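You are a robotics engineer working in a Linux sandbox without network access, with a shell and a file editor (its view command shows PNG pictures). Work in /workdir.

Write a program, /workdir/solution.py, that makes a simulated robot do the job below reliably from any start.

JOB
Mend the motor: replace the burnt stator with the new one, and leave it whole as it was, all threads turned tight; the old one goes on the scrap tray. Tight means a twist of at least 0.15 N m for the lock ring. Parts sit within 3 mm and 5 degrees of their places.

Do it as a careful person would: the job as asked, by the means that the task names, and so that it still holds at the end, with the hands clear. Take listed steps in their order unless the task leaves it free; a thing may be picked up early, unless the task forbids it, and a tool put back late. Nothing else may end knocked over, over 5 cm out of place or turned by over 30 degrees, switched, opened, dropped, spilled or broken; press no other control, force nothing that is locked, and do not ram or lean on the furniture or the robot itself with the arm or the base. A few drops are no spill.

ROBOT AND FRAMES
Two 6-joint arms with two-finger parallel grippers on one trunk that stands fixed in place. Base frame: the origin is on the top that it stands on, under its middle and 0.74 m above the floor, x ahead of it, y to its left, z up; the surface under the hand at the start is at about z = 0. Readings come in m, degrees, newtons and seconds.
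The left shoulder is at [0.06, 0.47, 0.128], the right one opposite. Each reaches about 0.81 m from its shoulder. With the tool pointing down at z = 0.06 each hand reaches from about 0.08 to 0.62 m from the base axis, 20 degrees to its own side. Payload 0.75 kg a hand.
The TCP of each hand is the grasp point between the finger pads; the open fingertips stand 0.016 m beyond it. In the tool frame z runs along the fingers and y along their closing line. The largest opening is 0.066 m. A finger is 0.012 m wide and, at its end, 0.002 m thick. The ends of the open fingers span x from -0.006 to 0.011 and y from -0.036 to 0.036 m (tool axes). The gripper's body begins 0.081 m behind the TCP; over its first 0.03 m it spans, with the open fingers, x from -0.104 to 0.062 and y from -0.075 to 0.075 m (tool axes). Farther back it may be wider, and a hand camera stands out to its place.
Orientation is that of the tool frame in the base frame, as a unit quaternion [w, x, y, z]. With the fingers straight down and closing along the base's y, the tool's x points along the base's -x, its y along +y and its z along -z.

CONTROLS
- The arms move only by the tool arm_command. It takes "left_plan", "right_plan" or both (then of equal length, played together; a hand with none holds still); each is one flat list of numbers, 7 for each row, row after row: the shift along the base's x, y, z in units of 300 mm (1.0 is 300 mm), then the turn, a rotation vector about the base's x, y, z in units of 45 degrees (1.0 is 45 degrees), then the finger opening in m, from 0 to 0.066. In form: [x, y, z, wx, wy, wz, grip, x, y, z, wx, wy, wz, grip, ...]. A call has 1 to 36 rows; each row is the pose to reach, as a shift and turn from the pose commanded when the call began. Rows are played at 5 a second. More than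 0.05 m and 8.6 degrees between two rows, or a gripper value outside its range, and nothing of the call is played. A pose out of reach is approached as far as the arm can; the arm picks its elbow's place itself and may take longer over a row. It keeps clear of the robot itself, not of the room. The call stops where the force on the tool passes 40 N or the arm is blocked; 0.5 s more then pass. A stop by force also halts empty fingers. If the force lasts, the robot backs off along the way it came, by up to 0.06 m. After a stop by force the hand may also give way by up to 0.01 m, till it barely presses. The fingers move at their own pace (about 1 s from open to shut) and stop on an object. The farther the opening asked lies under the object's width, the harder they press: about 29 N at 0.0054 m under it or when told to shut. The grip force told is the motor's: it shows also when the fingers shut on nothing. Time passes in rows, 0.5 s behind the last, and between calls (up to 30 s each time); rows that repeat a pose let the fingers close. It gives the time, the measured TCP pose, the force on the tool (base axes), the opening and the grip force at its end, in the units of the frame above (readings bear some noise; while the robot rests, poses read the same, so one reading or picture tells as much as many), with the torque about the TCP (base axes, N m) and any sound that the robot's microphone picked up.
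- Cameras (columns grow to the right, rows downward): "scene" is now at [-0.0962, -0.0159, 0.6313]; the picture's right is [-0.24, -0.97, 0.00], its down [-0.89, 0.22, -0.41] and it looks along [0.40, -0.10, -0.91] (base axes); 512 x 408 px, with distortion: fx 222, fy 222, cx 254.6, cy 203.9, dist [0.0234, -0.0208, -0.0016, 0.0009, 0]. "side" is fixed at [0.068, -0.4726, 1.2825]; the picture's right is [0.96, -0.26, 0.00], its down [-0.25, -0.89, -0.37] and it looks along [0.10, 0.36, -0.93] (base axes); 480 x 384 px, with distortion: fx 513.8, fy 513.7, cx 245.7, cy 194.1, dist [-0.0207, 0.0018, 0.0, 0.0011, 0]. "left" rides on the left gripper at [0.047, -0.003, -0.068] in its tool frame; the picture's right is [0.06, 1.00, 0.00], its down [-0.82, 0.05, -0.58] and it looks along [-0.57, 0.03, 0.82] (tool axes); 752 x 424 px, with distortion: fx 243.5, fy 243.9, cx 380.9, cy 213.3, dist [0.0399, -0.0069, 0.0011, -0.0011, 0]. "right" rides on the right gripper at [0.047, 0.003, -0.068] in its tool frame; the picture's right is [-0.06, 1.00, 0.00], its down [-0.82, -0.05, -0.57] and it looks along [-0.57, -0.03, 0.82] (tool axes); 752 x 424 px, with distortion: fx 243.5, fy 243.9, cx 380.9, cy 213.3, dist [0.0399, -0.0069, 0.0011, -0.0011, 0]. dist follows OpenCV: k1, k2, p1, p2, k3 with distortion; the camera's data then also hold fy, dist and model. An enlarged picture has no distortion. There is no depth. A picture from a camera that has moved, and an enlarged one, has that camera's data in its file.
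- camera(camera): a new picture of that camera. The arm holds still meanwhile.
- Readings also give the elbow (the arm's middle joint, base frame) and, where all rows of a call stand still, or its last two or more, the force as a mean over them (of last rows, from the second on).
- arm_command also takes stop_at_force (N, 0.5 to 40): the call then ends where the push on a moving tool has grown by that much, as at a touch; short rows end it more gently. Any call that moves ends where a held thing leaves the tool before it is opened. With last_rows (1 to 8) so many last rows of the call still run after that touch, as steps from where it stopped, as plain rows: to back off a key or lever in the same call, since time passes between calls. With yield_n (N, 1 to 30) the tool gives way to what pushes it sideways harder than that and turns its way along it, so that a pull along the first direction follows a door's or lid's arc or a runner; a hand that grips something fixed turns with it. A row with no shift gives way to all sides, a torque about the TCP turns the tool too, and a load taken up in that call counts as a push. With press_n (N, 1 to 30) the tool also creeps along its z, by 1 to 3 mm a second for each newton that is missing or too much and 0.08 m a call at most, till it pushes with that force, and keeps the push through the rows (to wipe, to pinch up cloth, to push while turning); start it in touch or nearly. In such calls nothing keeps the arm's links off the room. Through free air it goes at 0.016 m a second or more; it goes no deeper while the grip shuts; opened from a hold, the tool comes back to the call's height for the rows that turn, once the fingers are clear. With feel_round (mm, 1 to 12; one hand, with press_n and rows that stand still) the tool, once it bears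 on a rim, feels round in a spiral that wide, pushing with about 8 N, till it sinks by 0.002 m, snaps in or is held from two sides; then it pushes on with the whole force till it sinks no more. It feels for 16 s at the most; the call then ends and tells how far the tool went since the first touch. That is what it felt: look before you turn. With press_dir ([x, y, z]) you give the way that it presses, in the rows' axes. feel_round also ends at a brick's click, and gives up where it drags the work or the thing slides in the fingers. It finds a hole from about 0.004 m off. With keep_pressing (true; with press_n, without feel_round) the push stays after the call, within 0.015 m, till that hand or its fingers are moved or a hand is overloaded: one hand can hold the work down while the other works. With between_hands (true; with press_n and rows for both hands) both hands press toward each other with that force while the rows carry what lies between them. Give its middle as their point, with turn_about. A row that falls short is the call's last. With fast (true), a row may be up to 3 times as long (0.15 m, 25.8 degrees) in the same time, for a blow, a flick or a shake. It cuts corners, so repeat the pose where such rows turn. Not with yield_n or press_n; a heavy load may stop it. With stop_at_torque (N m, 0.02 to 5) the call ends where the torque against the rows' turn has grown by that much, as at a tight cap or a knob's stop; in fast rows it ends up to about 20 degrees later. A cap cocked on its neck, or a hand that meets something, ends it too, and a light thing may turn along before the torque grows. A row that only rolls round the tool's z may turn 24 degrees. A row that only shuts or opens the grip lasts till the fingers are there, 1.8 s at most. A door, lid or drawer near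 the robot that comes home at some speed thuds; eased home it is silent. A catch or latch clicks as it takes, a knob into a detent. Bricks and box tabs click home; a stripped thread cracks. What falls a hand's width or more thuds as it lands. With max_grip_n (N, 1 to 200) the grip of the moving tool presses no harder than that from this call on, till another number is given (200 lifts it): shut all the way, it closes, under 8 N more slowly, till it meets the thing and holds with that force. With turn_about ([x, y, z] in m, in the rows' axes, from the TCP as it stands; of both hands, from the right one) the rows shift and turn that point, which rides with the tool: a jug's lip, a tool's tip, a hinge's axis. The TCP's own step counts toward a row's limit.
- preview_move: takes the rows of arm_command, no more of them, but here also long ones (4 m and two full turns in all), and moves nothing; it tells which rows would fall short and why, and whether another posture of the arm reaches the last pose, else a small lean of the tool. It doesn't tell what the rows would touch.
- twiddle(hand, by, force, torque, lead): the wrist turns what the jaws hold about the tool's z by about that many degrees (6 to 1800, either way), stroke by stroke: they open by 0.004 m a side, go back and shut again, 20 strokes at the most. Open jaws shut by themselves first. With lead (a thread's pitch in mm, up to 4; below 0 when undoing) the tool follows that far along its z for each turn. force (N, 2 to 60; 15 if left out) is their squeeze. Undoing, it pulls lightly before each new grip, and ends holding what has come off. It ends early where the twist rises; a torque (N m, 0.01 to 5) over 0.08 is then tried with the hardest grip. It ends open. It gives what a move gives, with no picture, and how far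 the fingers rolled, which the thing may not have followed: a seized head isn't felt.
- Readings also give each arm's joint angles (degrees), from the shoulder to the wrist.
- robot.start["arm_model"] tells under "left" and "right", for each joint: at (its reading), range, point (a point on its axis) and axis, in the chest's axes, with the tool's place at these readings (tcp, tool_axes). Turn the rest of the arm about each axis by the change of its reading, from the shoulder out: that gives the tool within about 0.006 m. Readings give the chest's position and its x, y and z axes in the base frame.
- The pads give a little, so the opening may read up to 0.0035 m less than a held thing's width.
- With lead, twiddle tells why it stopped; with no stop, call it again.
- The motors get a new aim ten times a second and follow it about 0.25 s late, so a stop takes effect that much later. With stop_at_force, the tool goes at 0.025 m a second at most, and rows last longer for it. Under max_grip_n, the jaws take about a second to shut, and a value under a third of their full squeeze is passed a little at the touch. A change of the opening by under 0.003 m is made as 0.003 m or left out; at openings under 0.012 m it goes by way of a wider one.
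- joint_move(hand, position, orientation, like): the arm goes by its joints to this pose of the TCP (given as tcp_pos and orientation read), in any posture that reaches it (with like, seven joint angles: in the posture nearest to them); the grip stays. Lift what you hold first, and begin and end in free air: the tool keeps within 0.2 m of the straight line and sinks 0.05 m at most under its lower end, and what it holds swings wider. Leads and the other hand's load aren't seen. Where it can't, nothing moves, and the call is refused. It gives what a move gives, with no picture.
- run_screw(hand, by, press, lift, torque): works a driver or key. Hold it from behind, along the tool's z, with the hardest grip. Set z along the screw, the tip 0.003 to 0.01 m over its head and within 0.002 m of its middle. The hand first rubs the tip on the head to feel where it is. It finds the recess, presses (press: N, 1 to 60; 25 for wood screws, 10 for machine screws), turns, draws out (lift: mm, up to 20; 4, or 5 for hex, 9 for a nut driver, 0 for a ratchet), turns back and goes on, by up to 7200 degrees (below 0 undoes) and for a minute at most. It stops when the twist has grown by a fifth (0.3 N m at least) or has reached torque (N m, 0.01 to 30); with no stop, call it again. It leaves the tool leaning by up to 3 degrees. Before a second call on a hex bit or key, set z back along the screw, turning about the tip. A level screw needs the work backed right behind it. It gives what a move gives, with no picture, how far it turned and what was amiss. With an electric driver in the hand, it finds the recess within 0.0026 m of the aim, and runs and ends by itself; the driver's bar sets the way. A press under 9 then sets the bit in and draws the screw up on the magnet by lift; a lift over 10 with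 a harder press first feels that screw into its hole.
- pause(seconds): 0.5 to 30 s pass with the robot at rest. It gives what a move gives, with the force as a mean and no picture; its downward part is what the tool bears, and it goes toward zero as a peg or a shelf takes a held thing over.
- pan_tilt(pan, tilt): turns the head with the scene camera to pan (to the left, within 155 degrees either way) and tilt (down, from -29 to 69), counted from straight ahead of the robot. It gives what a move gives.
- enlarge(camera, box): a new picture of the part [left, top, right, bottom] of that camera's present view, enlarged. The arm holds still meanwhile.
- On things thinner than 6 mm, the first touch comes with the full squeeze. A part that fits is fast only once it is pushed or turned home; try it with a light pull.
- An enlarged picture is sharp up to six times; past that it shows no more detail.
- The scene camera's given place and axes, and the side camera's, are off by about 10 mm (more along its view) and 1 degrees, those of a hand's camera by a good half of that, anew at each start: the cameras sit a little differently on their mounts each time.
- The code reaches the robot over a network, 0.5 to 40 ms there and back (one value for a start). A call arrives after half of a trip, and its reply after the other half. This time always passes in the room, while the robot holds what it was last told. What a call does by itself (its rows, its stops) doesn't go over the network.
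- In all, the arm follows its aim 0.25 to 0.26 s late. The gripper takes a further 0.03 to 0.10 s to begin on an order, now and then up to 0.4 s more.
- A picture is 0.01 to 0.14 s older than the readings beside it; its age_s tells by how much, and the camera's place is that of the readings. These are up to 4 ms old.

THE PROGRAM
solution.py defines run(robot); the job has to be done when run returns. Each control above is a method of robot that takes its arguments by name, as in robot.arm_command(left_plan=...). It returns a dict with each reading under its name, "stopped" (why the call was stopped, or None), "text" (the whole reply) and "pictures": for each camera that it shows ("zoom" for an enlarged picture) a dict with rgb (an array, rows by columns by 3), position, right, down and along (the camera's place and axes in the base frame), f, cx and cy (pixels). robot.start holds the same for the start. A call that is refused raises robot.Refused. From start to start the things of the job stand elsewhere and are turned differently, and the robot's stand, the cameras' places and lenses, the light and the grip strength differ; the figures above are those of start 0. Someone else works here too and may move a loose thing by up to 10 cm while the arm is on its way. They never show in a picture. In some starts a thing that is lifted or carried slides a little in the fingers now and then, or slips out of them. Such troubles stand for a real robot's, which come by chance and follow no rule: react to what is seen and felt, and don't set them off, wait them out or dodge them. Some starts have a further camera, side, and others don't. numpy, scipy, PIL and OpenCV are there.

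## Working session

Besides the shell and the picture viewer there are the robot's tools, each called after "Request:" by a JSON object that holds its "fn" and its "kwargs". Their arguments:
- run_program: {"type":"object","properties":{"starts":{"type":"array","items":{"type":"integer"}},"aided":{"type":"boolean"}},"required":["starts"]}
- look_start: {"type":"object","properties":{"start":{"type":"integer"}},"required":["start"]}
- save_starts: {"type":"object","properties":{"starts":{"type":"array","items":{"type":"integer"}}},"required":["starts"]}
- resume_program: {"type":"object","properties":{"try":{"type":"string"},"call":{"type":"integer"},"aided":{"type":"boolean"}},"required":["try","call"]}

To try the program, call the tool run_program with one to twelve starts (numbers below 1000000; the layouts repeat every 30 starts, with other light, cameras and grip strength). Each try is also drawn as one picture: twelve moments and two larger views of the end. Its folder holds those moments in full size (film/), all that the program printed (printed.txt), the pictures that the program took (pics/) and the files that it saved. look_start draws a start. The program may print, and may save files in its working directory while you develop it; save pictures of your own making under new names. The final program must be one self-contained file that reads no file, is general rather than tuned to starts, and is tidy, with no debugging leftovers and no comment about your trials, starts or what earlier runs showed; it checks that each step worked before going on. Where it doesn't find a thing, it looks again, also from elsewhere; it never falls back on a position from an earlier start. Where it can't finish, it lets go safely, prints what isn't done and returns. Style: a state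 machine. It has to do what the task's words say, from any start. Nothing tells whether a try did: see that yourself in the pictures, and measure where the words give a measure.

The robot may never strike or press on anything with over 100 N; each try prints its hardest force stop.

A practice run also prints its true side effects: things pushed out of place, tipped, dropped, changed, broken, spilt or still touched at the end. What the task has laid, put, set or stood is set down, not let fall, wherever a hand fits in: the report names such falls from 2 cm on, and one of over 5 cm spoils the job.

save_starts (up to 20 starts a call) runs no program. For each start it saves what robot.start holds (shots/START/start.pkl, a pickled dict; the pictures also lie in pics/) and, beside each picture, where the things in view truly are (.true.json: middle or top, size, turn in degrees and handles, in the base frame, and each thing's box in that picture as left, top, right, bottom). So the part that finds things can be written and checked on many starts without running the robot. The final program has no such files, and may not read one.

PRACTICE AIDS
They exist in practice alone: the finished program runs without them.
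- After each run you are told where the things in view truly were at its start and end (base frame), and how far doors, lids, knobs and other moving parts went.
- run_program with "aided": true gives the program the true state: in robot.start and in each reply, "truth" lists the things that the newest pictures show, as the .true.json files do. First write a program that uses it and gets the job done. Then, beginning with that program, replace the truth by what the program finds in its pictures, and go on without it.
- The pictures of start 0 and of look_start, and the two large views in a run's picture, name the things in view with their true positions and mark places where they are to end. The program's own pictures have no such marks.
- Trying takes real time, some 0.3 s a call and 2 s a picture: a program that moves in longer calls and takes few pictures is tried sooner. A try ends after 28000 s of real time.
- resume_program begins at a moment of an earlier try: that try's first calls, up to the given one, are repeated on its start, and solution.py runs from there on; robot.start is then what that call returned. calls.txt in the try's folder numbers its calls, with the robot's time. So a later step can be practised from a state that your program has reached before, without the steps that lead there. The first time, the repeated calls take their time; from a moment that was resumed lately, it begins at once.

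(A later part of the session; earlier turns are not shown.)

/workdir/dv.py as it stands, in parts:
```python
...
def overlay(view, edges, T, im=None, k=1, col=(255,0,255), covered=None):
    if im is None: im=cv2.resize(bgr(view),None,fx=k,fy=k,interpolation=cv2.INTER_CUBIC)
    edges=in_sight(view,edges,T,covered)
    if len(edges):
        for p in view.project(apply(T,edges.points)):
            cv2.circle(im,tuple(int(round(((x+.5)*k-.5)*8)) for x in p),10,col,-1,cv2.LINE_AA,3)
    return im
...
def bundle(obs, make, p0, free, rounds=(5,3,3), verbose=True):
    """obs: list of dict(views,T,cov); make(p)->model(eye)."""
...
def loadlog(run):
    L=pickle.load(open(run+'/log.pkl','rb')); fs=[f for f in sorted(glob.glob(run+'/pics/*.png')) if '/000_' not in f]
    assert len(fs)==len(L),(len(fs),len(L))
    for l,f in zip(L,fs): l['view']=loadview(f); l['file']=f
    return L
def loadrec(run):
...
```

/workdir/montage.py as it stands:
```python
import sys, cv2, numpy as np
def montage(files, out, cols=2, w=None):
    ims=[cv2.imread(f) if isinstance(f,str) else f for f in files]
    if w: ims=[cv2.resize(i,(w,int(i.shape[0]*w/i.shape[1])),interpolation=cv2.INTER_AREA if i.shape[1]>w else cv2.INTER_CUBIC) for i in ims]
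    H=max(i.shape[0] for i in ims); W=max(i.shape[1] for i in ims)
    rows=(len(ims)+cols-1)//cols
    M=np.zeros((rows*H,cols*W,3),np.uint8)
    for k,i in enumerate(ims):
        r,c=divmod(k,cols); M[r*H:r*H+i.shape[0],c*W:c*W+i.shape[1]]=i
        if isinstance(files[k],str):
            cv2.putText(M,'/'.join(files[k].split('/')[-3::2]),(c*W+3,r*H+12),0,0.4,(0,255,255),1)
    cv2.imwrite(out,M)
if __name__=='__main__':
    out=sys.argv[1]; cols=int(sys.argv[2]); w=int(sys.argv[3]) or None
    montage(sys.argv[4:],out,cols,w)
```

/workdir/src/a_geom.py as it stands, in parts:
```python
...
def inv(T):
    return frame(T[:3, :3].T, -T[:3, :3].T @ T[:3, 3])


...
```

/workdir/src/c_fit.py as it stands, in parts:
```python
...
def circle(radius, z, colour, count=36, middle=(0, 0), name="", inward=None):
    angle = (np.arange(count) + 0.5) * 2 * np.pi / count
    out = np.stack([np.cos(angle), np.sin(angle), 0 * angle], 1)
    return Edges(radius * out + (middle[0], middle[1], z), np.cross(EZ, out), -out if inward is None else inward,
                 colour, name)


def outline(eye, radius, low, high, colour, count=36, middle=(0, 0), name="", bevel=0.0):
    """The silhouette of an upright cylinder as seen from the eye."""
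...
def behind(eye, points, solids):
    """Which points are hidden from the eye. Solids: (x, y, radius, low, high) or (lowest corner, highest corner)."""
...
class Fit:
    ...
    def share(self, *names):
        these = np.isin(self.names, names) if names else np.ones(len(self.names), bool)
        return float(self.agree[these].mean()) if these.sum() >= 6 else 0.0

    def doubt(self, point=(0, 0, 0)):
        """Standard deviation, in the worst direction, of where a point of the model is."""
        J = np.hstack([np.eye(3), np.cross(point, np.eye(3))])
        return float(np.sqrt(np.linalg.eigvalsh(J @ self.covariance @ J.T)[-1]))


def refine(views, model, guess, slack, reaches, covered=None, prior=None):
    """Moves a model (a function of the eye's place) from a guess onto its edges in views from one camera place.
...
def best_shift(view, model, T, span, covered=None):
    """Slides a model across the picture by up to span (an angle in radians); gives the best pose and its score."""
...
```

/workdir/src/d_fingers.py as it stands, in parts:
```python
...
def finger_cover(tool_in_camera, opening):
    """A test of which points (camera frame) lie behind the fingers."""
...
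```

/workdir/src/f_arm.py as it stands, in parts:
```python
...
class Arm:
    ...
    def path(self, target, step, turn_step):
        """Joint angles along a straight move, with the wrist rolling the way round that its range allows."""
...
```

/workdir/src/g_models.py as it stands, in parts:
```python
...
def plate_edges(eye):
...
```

View /workdir/v/a.png

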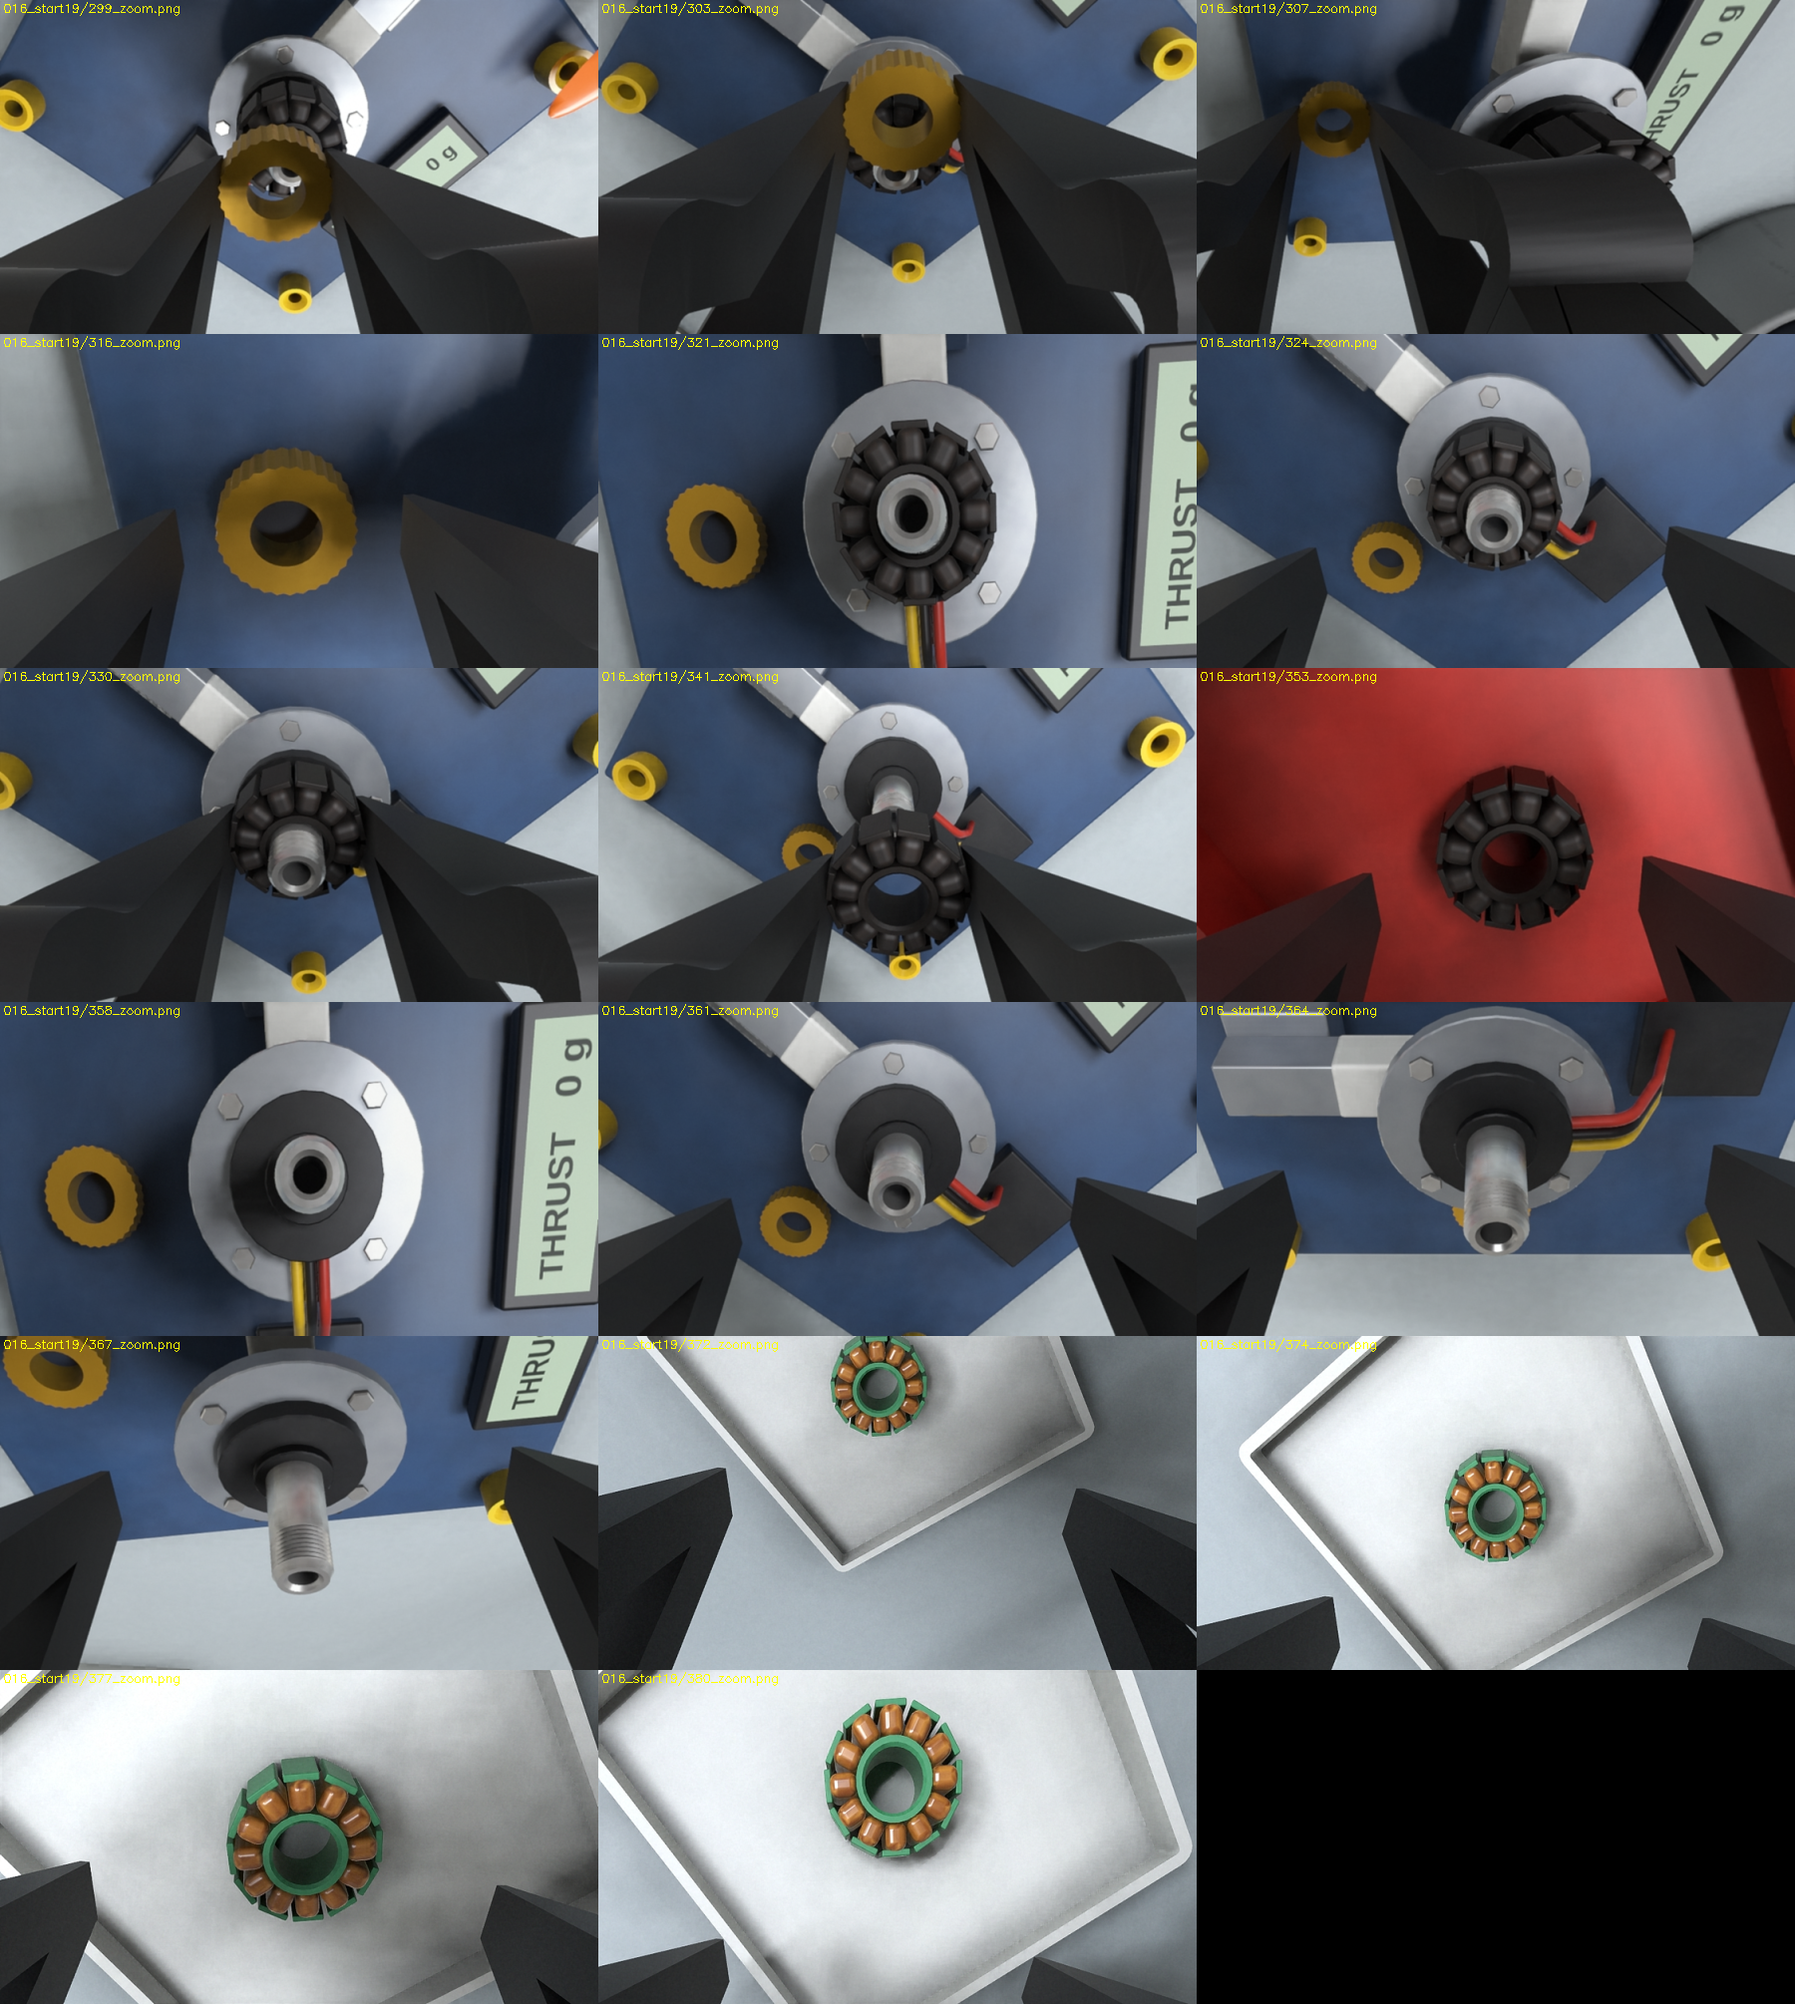

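```bash
cd /workdir; python3 montage.py v/a.png 4 480 $(for i in 0 1 2 3 4 5 6 7 8 9 10 11 12 13 14 15 16 17 18 19; do echo shots/$i/pics/000_scene.png; done); python3 - <<'EOF'
import json
for i in range(20):
    T={t['name']:t for t in json.load(open(f'/workdir/shots/{i}/pics/000_scene.true.json'))['things'] if 'centre' in t}
    print(i,' '.join(f"{n.split()[-1][:5]}({T[n]['centre'][0]:.2f},{T[n]['centre'][1]:+.2f},{T[n]['yaw']:.0f})" for n in ('thrust stand','spares tray','new stator','scrap tray','motor leaflet') if n in T))
EOF
```

```text
0 stand(0.20,+0.01,-43) tray(0.31,+0.25,-85) stato(0.31,+0.25,-85) tray(0.32,-0.29,-76) leafl(0.54,+0.07,-84)
1 stand(0.26,-0.01,-128) tray(0.31,+0.23,-76) stato(0.31,+0.23,-76) tray(0.30,-0.26,-81) leafl(0.54,+0.07,-86)
2 stand(0.26,+0.06,-76) tray(0.36,+0.30,-54) stato(0.36,+0.30,-54) tray(0.31,-0.23,-74) leafl(0.57,-0.03,-96)
3 stand(0.20,+0.01,-94) tray(0.18,+0.23,-78) stato(0.18,+0.23,-78) tray(0.22,-0.20,-89) leafl(0.46,+0.13,-89)
4 stand(0.20,-0.00,-83) tray(0.30,+0.21,-96) stato(0.30,+0.21,-96) tray(0.28,-0.26,-110) leafl(0.53,+0.03,-79)
5 stand(0.19,-0.05,-103) tray(0.23,+0.24,-58) stato(0.23,+0.24,-58) tray(0.22,-0.34,-71) leafl(0.47,-0.04,-82)
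6 stand(0.20,-0.09,-100) tray(0.35,+0.22,-73) stato(0.35,+0.22,-73) tray(0.26,-0.30,-84) leafl(0.48,-0.15,-92)
7 stand(0.19,+0.04,-82) tray(0.28,+0.25,-75) stato(0.28,+0.25,-75) tray(0.32,-0.20,-107) leafl(0.53,+0.09,-87)
8 stand(0.24,-0.03,-114) tray(0.29,+0.24,-72) stato(0.29,+0.24,-72) tray(0.37,-0.33,-83) leafl(0.54,+0.04,-83)
9 stand(0.22,-0.06,-103) tray(0.26,+0.21,-96) stato(0.26,+0.21,-96) tray(0.25,-0.29,-124) leafl(0.48,-0.07,-87)
10 stand(0.26,+0.04,-93) tray(0.28,+0.28,-125) stato(0.28,+0.28,-125) tray(0.29,-0.21,-98) leafl(0.52,-0.09,-93)
11 stand(0.28,-0.01,-140) tray(0.35,+0.25,-65) stato(0.35,+0.25,-65) tray(0.28,-0.27,-51) leafl(0.55,-0.07,-89)
12 stand(0.20,+0.07,-110) tray(0.25,+0.28,-76) stato(0.25,+0.28,-76) tray(0.21,-0.18,-86) leafl(0.47,+0.09,-91)
13 stand(0.31,-0.05,-102) tray(0.34,+0.18,-109) stato(0.34,+0.18,-109) tray(0.29,-0.31,-73) leafl(0.56,-0.03,-87)
14 stand(0.26,+0.07,-122) tray(0.34,+0.33,-109) stato(0.34,+0.33,-109) tray(0.38,-0.23,-102) leafl(0.54,+0.09,-95)
15 stand(0.25,-0.04,-58) tray(0.30,+0.23,-104) stato(0.30,+0.23,-104) tray(0.26,-0.34,-119) leafl(0.55,-0.01,-86)
16 stand(0.20,+0.02,-115) tray(0.24,+0.26,-98) stato(0.24,+0.26,-98) tray(0.17,-0.25,-122) leafl(0.46,+0.01,-88)
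17 stand(0.29,-0.04,-142) tray(0.33,+0.23,-110) stato(0.33,+0.23,-110) tray(0.44,-0.31,-106) leafl(0.56,+0.06,-89)
18 stand(0.26,+0.05,-42) tray(0.34,+0.32,-115) stato(0.34,+0.32,-115) tray(0.36,-0.23,-105) leafl(0.58,+0.07,-81)
19 stand(0.23,-0.07,-73) tray(0.28,+0.23,-95) stato(0.28,+0.23,-95) tray(0.29,-0.32,-94) leafl(0.50,-0.08,-96)
```

View /workdir/v/a.png

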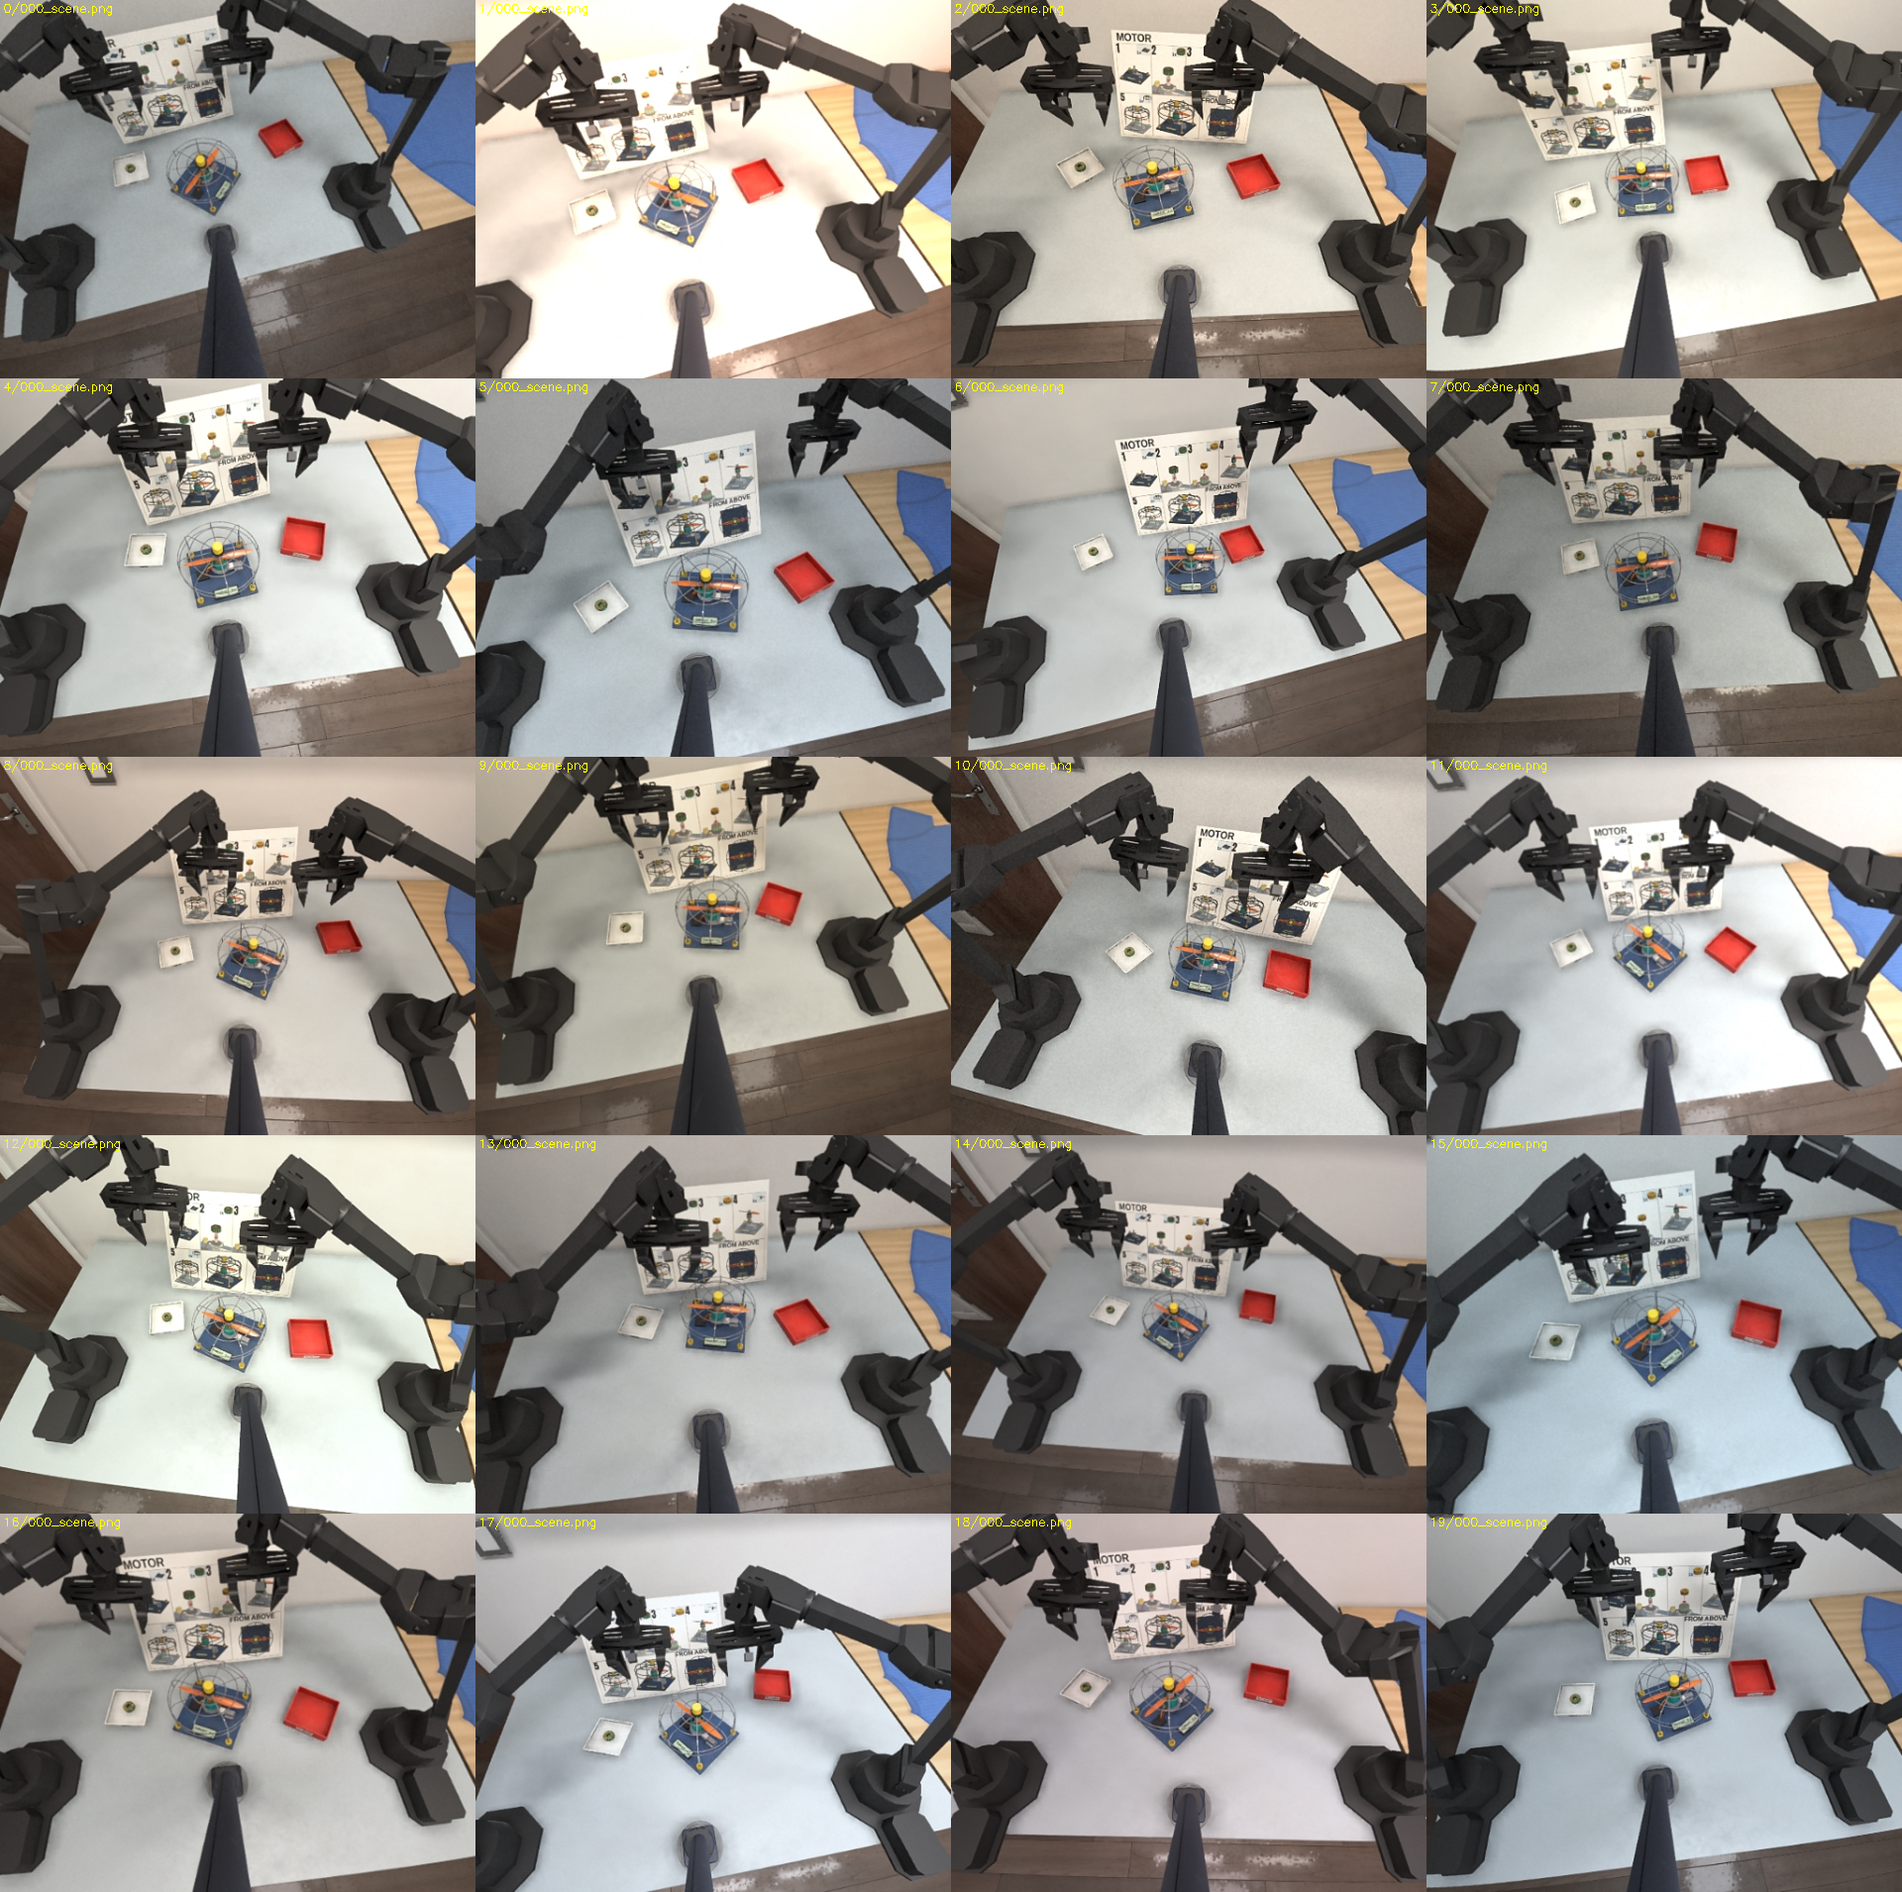

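```bash
cd /workdir; cat > t_geo2.py <<'EOF'
from dv import *
L=loadrec('runs/016_start19')
print([(i,l['tag']) for i,l in enumerate(L)])
def obs_of(L,idx): return [dict(views=L[i]['views'],T=L[i]['T'],cov=finger_cover(L[i]['tic'],L[i]['opening'])) for i in idx]
bare=obs_of(L,[i for i,l in enumerate(L) if l['tag']=='bare'])
def make(p):
    def m(eye):
        e=plate_edges(eye)
        e+=outline(eye,p['fr'],p['fl'],p['fh'],'-blue',64,name='flange')
        e+=outline(eye,p['br'],p['fh'],p['bh'],'dark',48,name='boss')
        e+=circle(p['hr'],p['hz'],'dark',24,name='hole')
        e+=outline(eye,p['tr'],.064,p['th'],'light',24,name='tube')
        return e[~behind(eye,e.points,[(0,0,.024,.051,.053),(0,0,.0045,.06,.0845),(0,0,.015,.054,.057)])|(e.name=='hole')]
    return m
p=dict(fr=.025,fl=.051,fh=.054,br=.0155,bh=.058,hr=.0028,hz=.085,tr=.005,th=.085)
p=bundle(bare,make,p,list(p),rounds=(15,10,6,4,3))
ims=[]
for o in bare:
    ims.append(overlay(o['views'][-1],make(p)(inv(o['T'])[:3,3]),o['T'],covered=o['cov']))
cv2.imwrite('v/a.png',np.vstack([np.hstack(ims[:2]),np.hstack(ims[2:])]))
EOF
python3 t_geo2.py
```

```text
[(0, 'fingers'), (1, 'fix'), (2, 'fix'), (3, 'fix'), (4, 'fix'), (5, 'fix'), (6, 'ring parked'), (7, 'ring'), (8, 'ring'), (9, 'stator'), (10, 'stator up'), (11, 'scrap'), (12, 'scrapped'), (13, 'bare'), (14, 'bare'), (15, 'bare'), (16, 'bare'), (17, 'fingers'), (18, 'new'), (19, 'new'), (20, 'new')]
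{'fr': '24.82+-0.05', 'fl': '51.01+-0.22', 'fh': '55.14+-0.19', 'br': '15.82+-0.03', 'bh': '59.34+-0.19', 'hr': '2.90+-0.02', 'hz': '86.29+-0.18', 'tr': '6.06+-0.02', 'th': '85.33+-0.23'}
{'boss': (0.88, 0.34), 'flange': (0.75, 0.43), 'hole': (0.88, 0.27), 'plate': (0.95, 0.27), 'socket': (0.94, 0.33), 'tube': (0.6, 0.46)}
```

View /workdir/v/a.png

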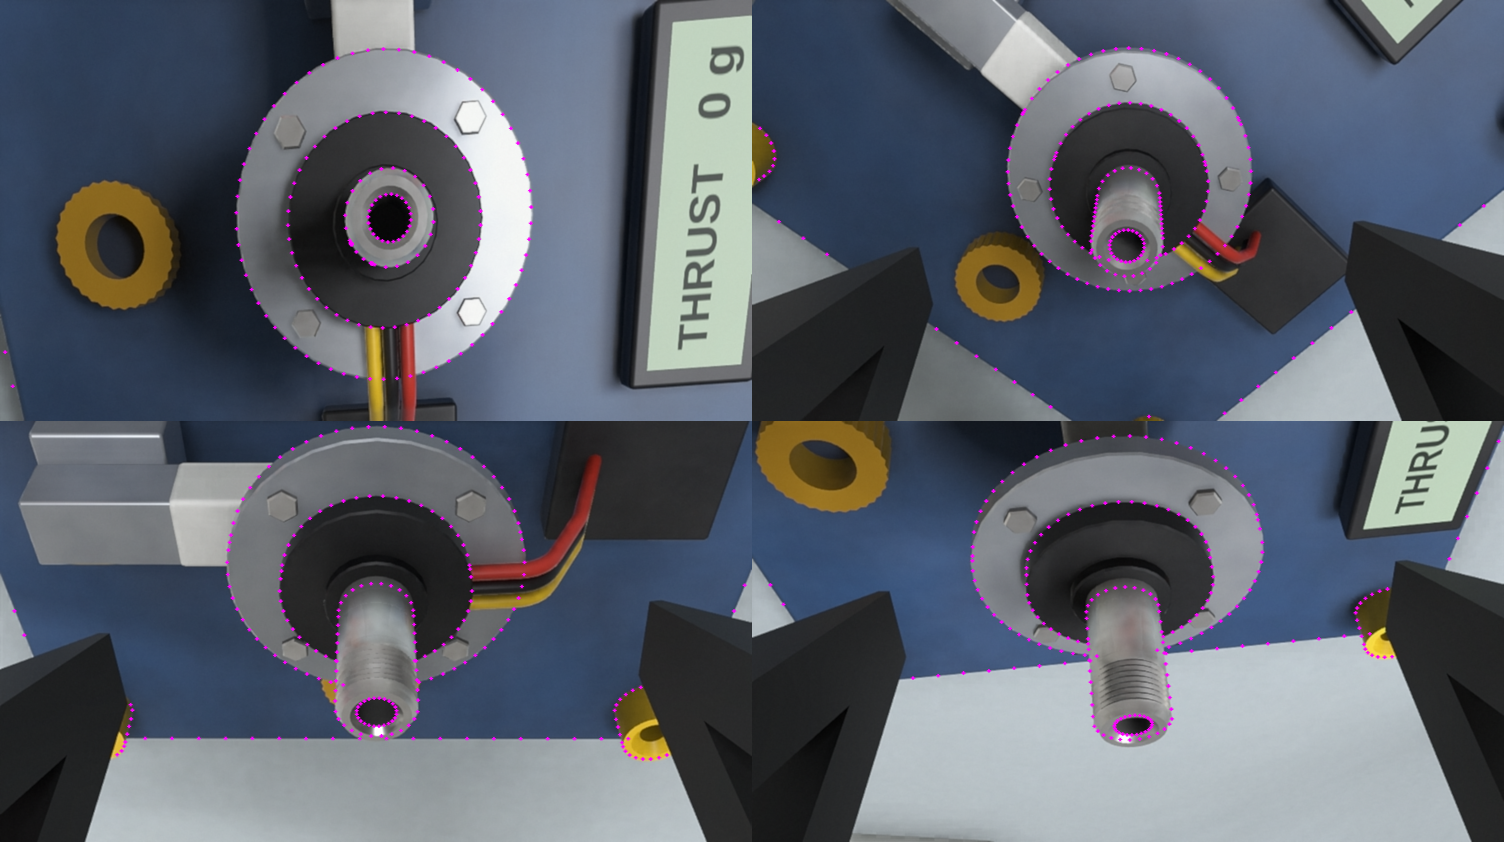

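```bash
cd /workdir; cat > t_geo3.py <<'EOF'
from dv import *
L=loadrec('runs/012_start19'); M=loadrec('runs/016_start19')
print([(i,l['tag']) for i,l in enumerate(L)])
def obs_of(L,idx): return [dict(views=L[i]['views'],T=L[i]['T'],cov=finger_cover(L[i]['tic'],L[i]['opening'])) for i in idx]
def base(eye):
    return plate_edges(eye)+outline(eye,.0248,.051,.055,'-blue',64,name='flange')
ob=obs_of(L,[i for i,l in enumerate(L) if l['tag']=='ring'])
def make(p):
    def m(eye):
        e=base(eye)
        e+=outline(eye,p['r'],p['lo'],p['hi'],'yellow',48,name='ring')
        e+=circle(p['ir'],p['hi'],'-yellow',24,name='bore')
        e+=circle(p['hr'],p['hz'],'dark',24,name='hole')
        return e[~behind(eye,e.points,[(0,0,.024,.051,.053),(0,0,.015,.054,.074)])]
    return m
p=dict(r=.012,lo=.0755,hi=.0845,ir=.0062,hr=.0029,hz=.0863)
p=bundle(ob,make,p,list(p),rounds=(10,6,4,3))
ims=[overlay(o['views'][-1],make(p)(inv(o['T'])[:3,3]),o['T'],covered=o['cov']) for o in ob[:2]]
ob=obs_of(L,[2,3,4,5])
ob=ob[:3]
def make(p):
    def m(eye):
        e=base(eye)
        e+=outline(eye,p['r'],p['lo'],p['hi'],'teal',64,name='bell',bevel=.001)
        e+=outline(eye,p['nr'],.103,p['nh'],'any',32,name='nut',bevel=.001)
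        return e[~behind(eye,e.points,[(0,0,.024,.051,.053),(0,0,.0175,.061,.088),(0,0,.008,.09,.111),((-.089,-.007,.094),(.089,.007,.101))])]
    return m
p=dict(r=.0185,lo=.060,hi=.0897,nr=.009,nh=.113)
p=bundle(ob,make,p,list(p),rounds=(15,10,6,4,3))
ims+=[overlay(o['views'][-1],make(p)(inv(o['T'])[:3,3]),o['T'],covered=o['cov']) for o in ob[:2]]
# new stator
ob=obs_of(M,[18,19,20])
def make(p):
    def m(eye):
        e=outline(eye,p['r'],p['lo'],p['hi'],'green',72,name='teeth')
        e+=circle(p['hr'],.019,'green',36,name='hub')
        e+=circle(p['ir'],.019,'dark',36,name='bore')
        return e
    return m
p=dict(r=.0153,lo=.0065,hi=.0165,hr=.0078,ir=.0063)
for o in ob:
    v=o['views'][-1]; c=[]
    for k in (.88,.94,1,1.06,1.12):
        g=o['T'].copy(); g[:3,3]*=k; c.append(best_shift(v,make(p),g,.2))
    g=max(c,key=lambda t:t[1])[0]
    f=refine(o['views'],make(p),g,[.01]*3+[4,4,.1],[15,10,6,4]); o['T']=f.pose; print(f.share(),f.doubt()*1000); o['sig']=[.02]*3+[.05,.05,.001]
p=bundle(ob,make,p,['lo','hi','hr','ir'],rounds=(6,4,3))
ims+=[overlay(o['views'][-1],make(p)(inv(o['T'])[:3,3]),o['T'],covered=o['cov']) for o in ob[1:]]
ims=[cv2.resize(i,(752,424)) for i in ims]
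cv2.imwrite('v/a.png',np.vstack([np.hstack(ims[k:k+2]) for k in (0,2,4)]))
EOF
python3 t_geo3.py
```

```text
[(0, 'fingers'), (1, 'fix'), (2, 'fix'), (3, 'fix'), (4, 'gripped'), (5, 'rotor up'), (6, 'carry'), (7, 'parked'), (8, 'parked up'), (9, 'ring'), (10, 'ring'), (11, 'ring'), (12, 'ring'), (13, 'ring'), (14, 'ring'), (15, 'ring')]
{'r': '11.91+-0.02', 'lo': '77.36+-0.08', 'hi': '86.03+-0.06', 'ir': '6.05+-0.02', 'hr': '2.91+-0.01', 'hz': '86.32+-0.06'}
{'bore': (0.76, 0.64), 'flange': (0.74, 0.51), 'hole': (0.99, 0.27), 'plate': (0.91, 0.2), 'ring': (0.97, 0.47), 'socket': (0.92, 0.39)}
{'r': '18.79+-0.03', 'lo': '59.86+-0.23', 'hi': '88.74+-0.32', 'nr': '9.05+-0.03', 'nh': '113.45+-0.17'}
{'bell': (0.93, 0.12), 'flange': (0.75, 0.46), 'nut': (0.99, 0.19), 'plate': (0.95, 0.18), 'socket': (0.98, 0.34)}
0.8311688311688312 0.3731001444808739
0.8344155844155844 0.17743211048333293
0.7013888888888888 0.21292110584289364
{'lo': '5.45+-0.59', 'hi': '17.26+-0.26', 'hr': '8.35+-0.03', 'ir': '6.32+-0.03'}
{'bore': (0.81, 0.54), 'hub': (0.99, 0.23), 'teeth': (0.91, 0.39)}
```

View /workdir/v/a.png

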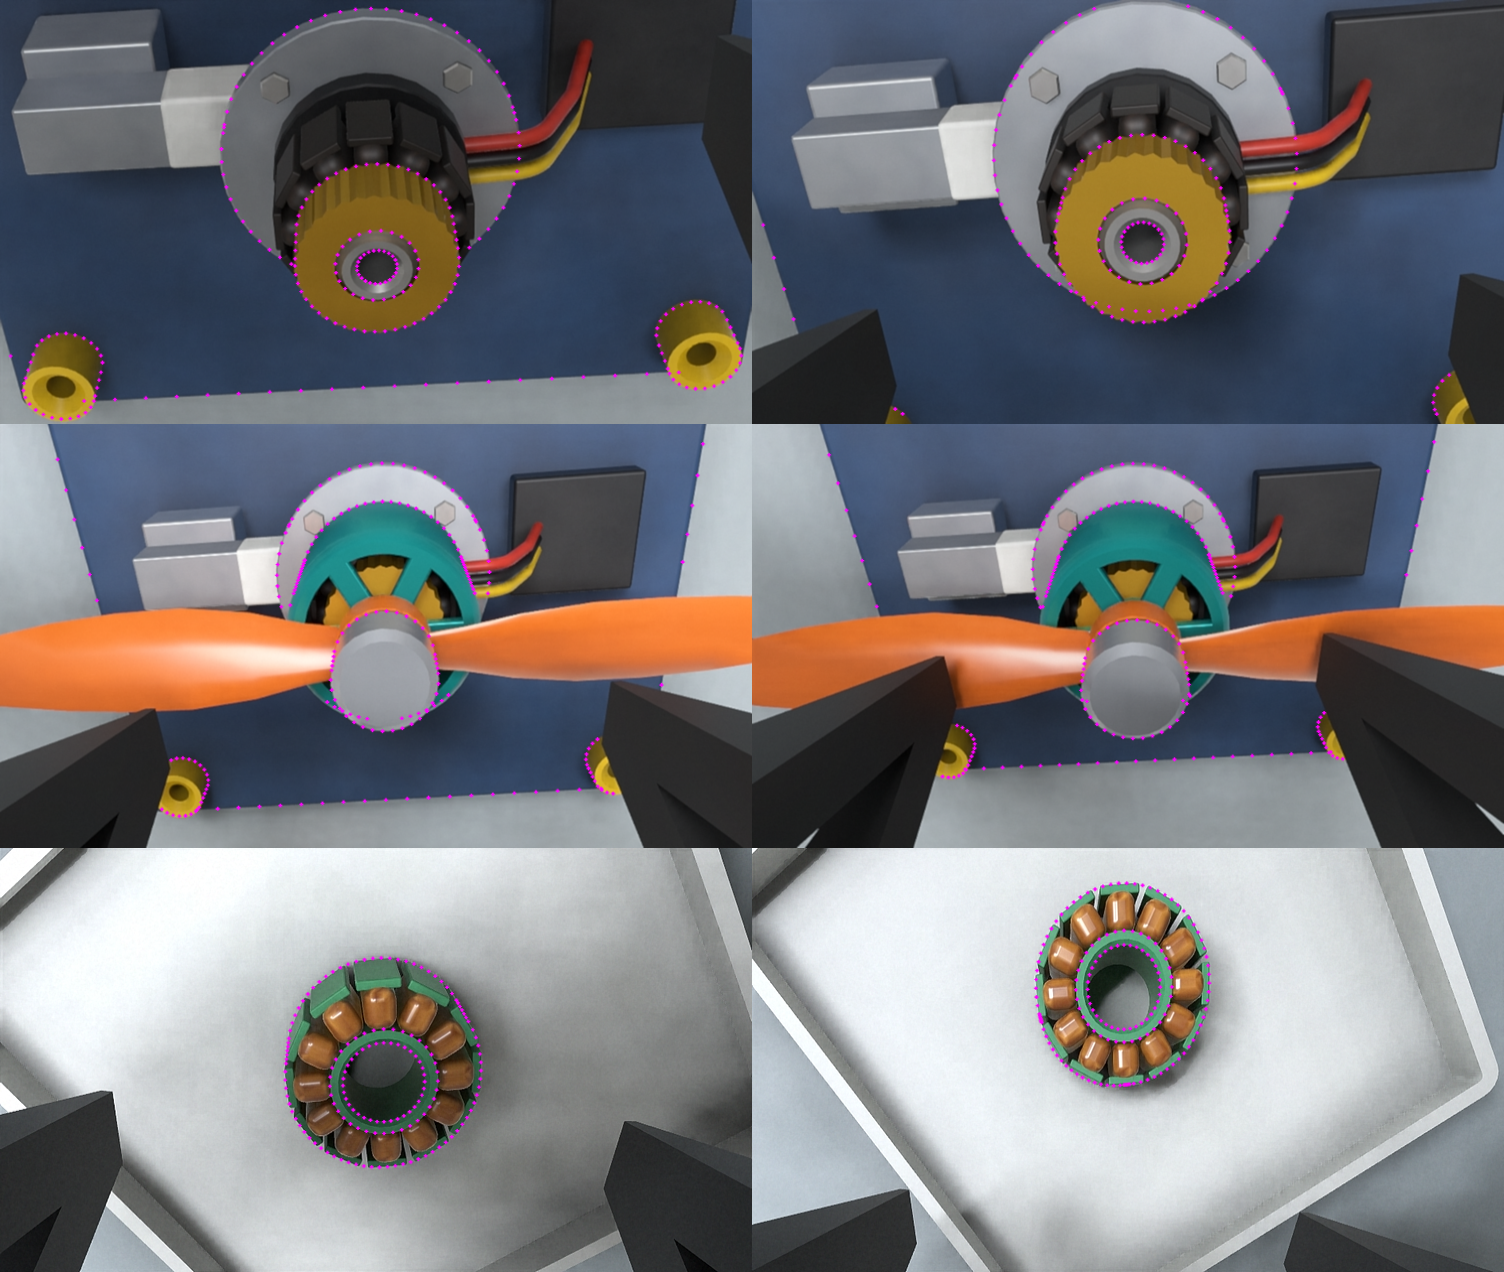

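```bash
cd /workdir; python3 - <<'EOF'
from dv import *
L=loadlog('runs/005_start19'); print(len(L)); print([ (i,l.get('tag'),os.path.basename(l['file'])) for i,l in enumerate(L)]); print(L[3].keys())
g=pickle.load(open('geo19.pkl','rb')); print(type(g), g.keys() if isinstance(g,dict) else len(g))
EOF
cat t_geo.py | head -50; F=$(ls runs/005_start19/pics/*.png | grep -v /000_); python3 montage.py v/a.png 3 600 $(echo "$F" | awk 'NR%3==0' | head -12)
```

```text
25
[(0, None, '003_zoom.png'), (1, None, '007_right.png'), (2, None, '008_zoom.png'), (3, None, '011_right.png'), (4, None, '012_zoom.png'), (5, None, '016_right.png'), (6, None, '017_zoom.png'), (7, None, '020_right.png'), (8, None, '021_zoom.png'), (9, None, '025_right.png'), (10, None, '026_zoom.png'), (11, None, '029_right.png'), (12, None, '030_zoom.png'), (13, None, '034_right.png'), (14, None, '035_zoom.png'), (15, None, '038_right.png'), (16, None, '039_zoom.png'), (17, None, '043_right.png'), (18, None, '044_zoom.png'), (19, None, '046_right.png'), (20, None, '048_right.png'), (21, None, '050_right.png'), (22, None, '053_right.png'), (23, None, '055_right.png'), (24, None, '057_right.png')]
dict_keys(['cam', 'box', 'pic', 'read', 'truth', 'view', 'file'])
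<class 'tuple'> 3
exec(open('dv.py').read())
L=loadlog('runs/005_start19')
S=shift(.227,-.067,0)@turn(EZ,-73)
def tool(l,h='right'): return quatT(l['read'][h+'_tcp_pos'],l['read'][h+'_orientation'])
ff=find_fingers([L[0]['view']],inv(L[0]['view'].pose)@tool(L[0]),.0659); print(ff.share(),inv(ff.pose))
cov=finger_cover(ff.pose,.0659)
def stand(p):
    h,t,s=p['h'],p['t'],p['s']
    solids=[(0,0,.017,.061,.088),(0,0,.016,.132,.136),(0,0,.010,.138,.156),(0,0,.025,.051,.053)]
    def m(eye):
        e=Edges()
        for k in range(4):
            o=toward(90*k); a=toward(90*k+90)
            if eye@o<h+0.1*eye[2]: e+=line(h*o-.075*a+t*EZ,h*o+.075*a+t*EZ,-o,'blue',20,'plate')
            else: e+=line(h*o-.075*a+p['b']*EZ,h*o+.075*a+p['b']*EZ,EZ,'blue',20,'platelow')
            c=s*(o+a)
            e+=outline(eye,p['sr'],p['sb'],p['sz'],'yellow',24,c[:2],'socket')
        e+=outline(eye,p['kr'],p['kb'],p['kt'],'yellow',48,name='knob',bevel=p['kv'])
        e+=outline(eye,p['br'],p['bb'],p['bt'],'teal',48,name='bell',bevel=p['bv'])
        return e[~behind(eye,e.points,solids)]
    return m
p=dict(h=.086,t=.0115,b=.004,s=.0725,sr=.0084,sb=.012,sz=.023,kr=.0117,kb=.137,kt=.158,kv=.001,br=.019,bb=.06,bt=.09,bv=.001)
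obs=[];i=1
while i<len(L):
    vs=[L[i]['view']]
    l=L[i]; i+=1
    if i<len(L) and L[i]['box'] is not None: vs.append(L[i]['view']); i+=1
    g=ff.pose@inv(tool(l))@S; m=stand(p)
    c=[]
    for roll in (-4,0,4):
        for k in (.92,1,1.08):
            g1=turn(unit(g[:3,3]),roll)@g; g1[:3,3]*=k
            c.append(best_shift(vs[0],m,g1,.17,cov))
    fits=[refine(vs,m,a,[.03]*3+[5]*3,[40,25,15,8,5],cov,prior=g) for a,_ in sorted(c,key=lambda t:-t[1])[:3]]
    f=max(fits,key=Fit.share)
    obs.append(dict(views=vs,T=f.pose,cov=cov,l=l)); print(round(f.share(),2),end=' ')
good=obs
p=bundle(good,stand,p,[k for k in p if k not in('h','t','kv','bv')],rounds=(10,8,5,4,3,3))
pickle.dump((p,[(o['T'],o['l']['read']) for o in obs],ff.pose),open('geo19.pkl','wb'))
for o in obs[-7:]:
    true=S@inv(o['T'])@ff.pose; rd=tool(o['l']); print((true[:3,3]-rd[:3,3])*1000,np.degrees(rotvec(true@inv(rd))).round(2),o['l']['read']['right_joint angles'])
montage([overlay(o['views'][-1],stand(p)(inv(o['T'])[:3,3]),o['T'],covered=cov,k=2)[y:y+500,x:x+700] for o,x,y in [(obs[k],x,y) for k,x,y in((0,450,300),(5,450,340),(6,400,300),(8,400,330))]],'v/a.png',2)
```

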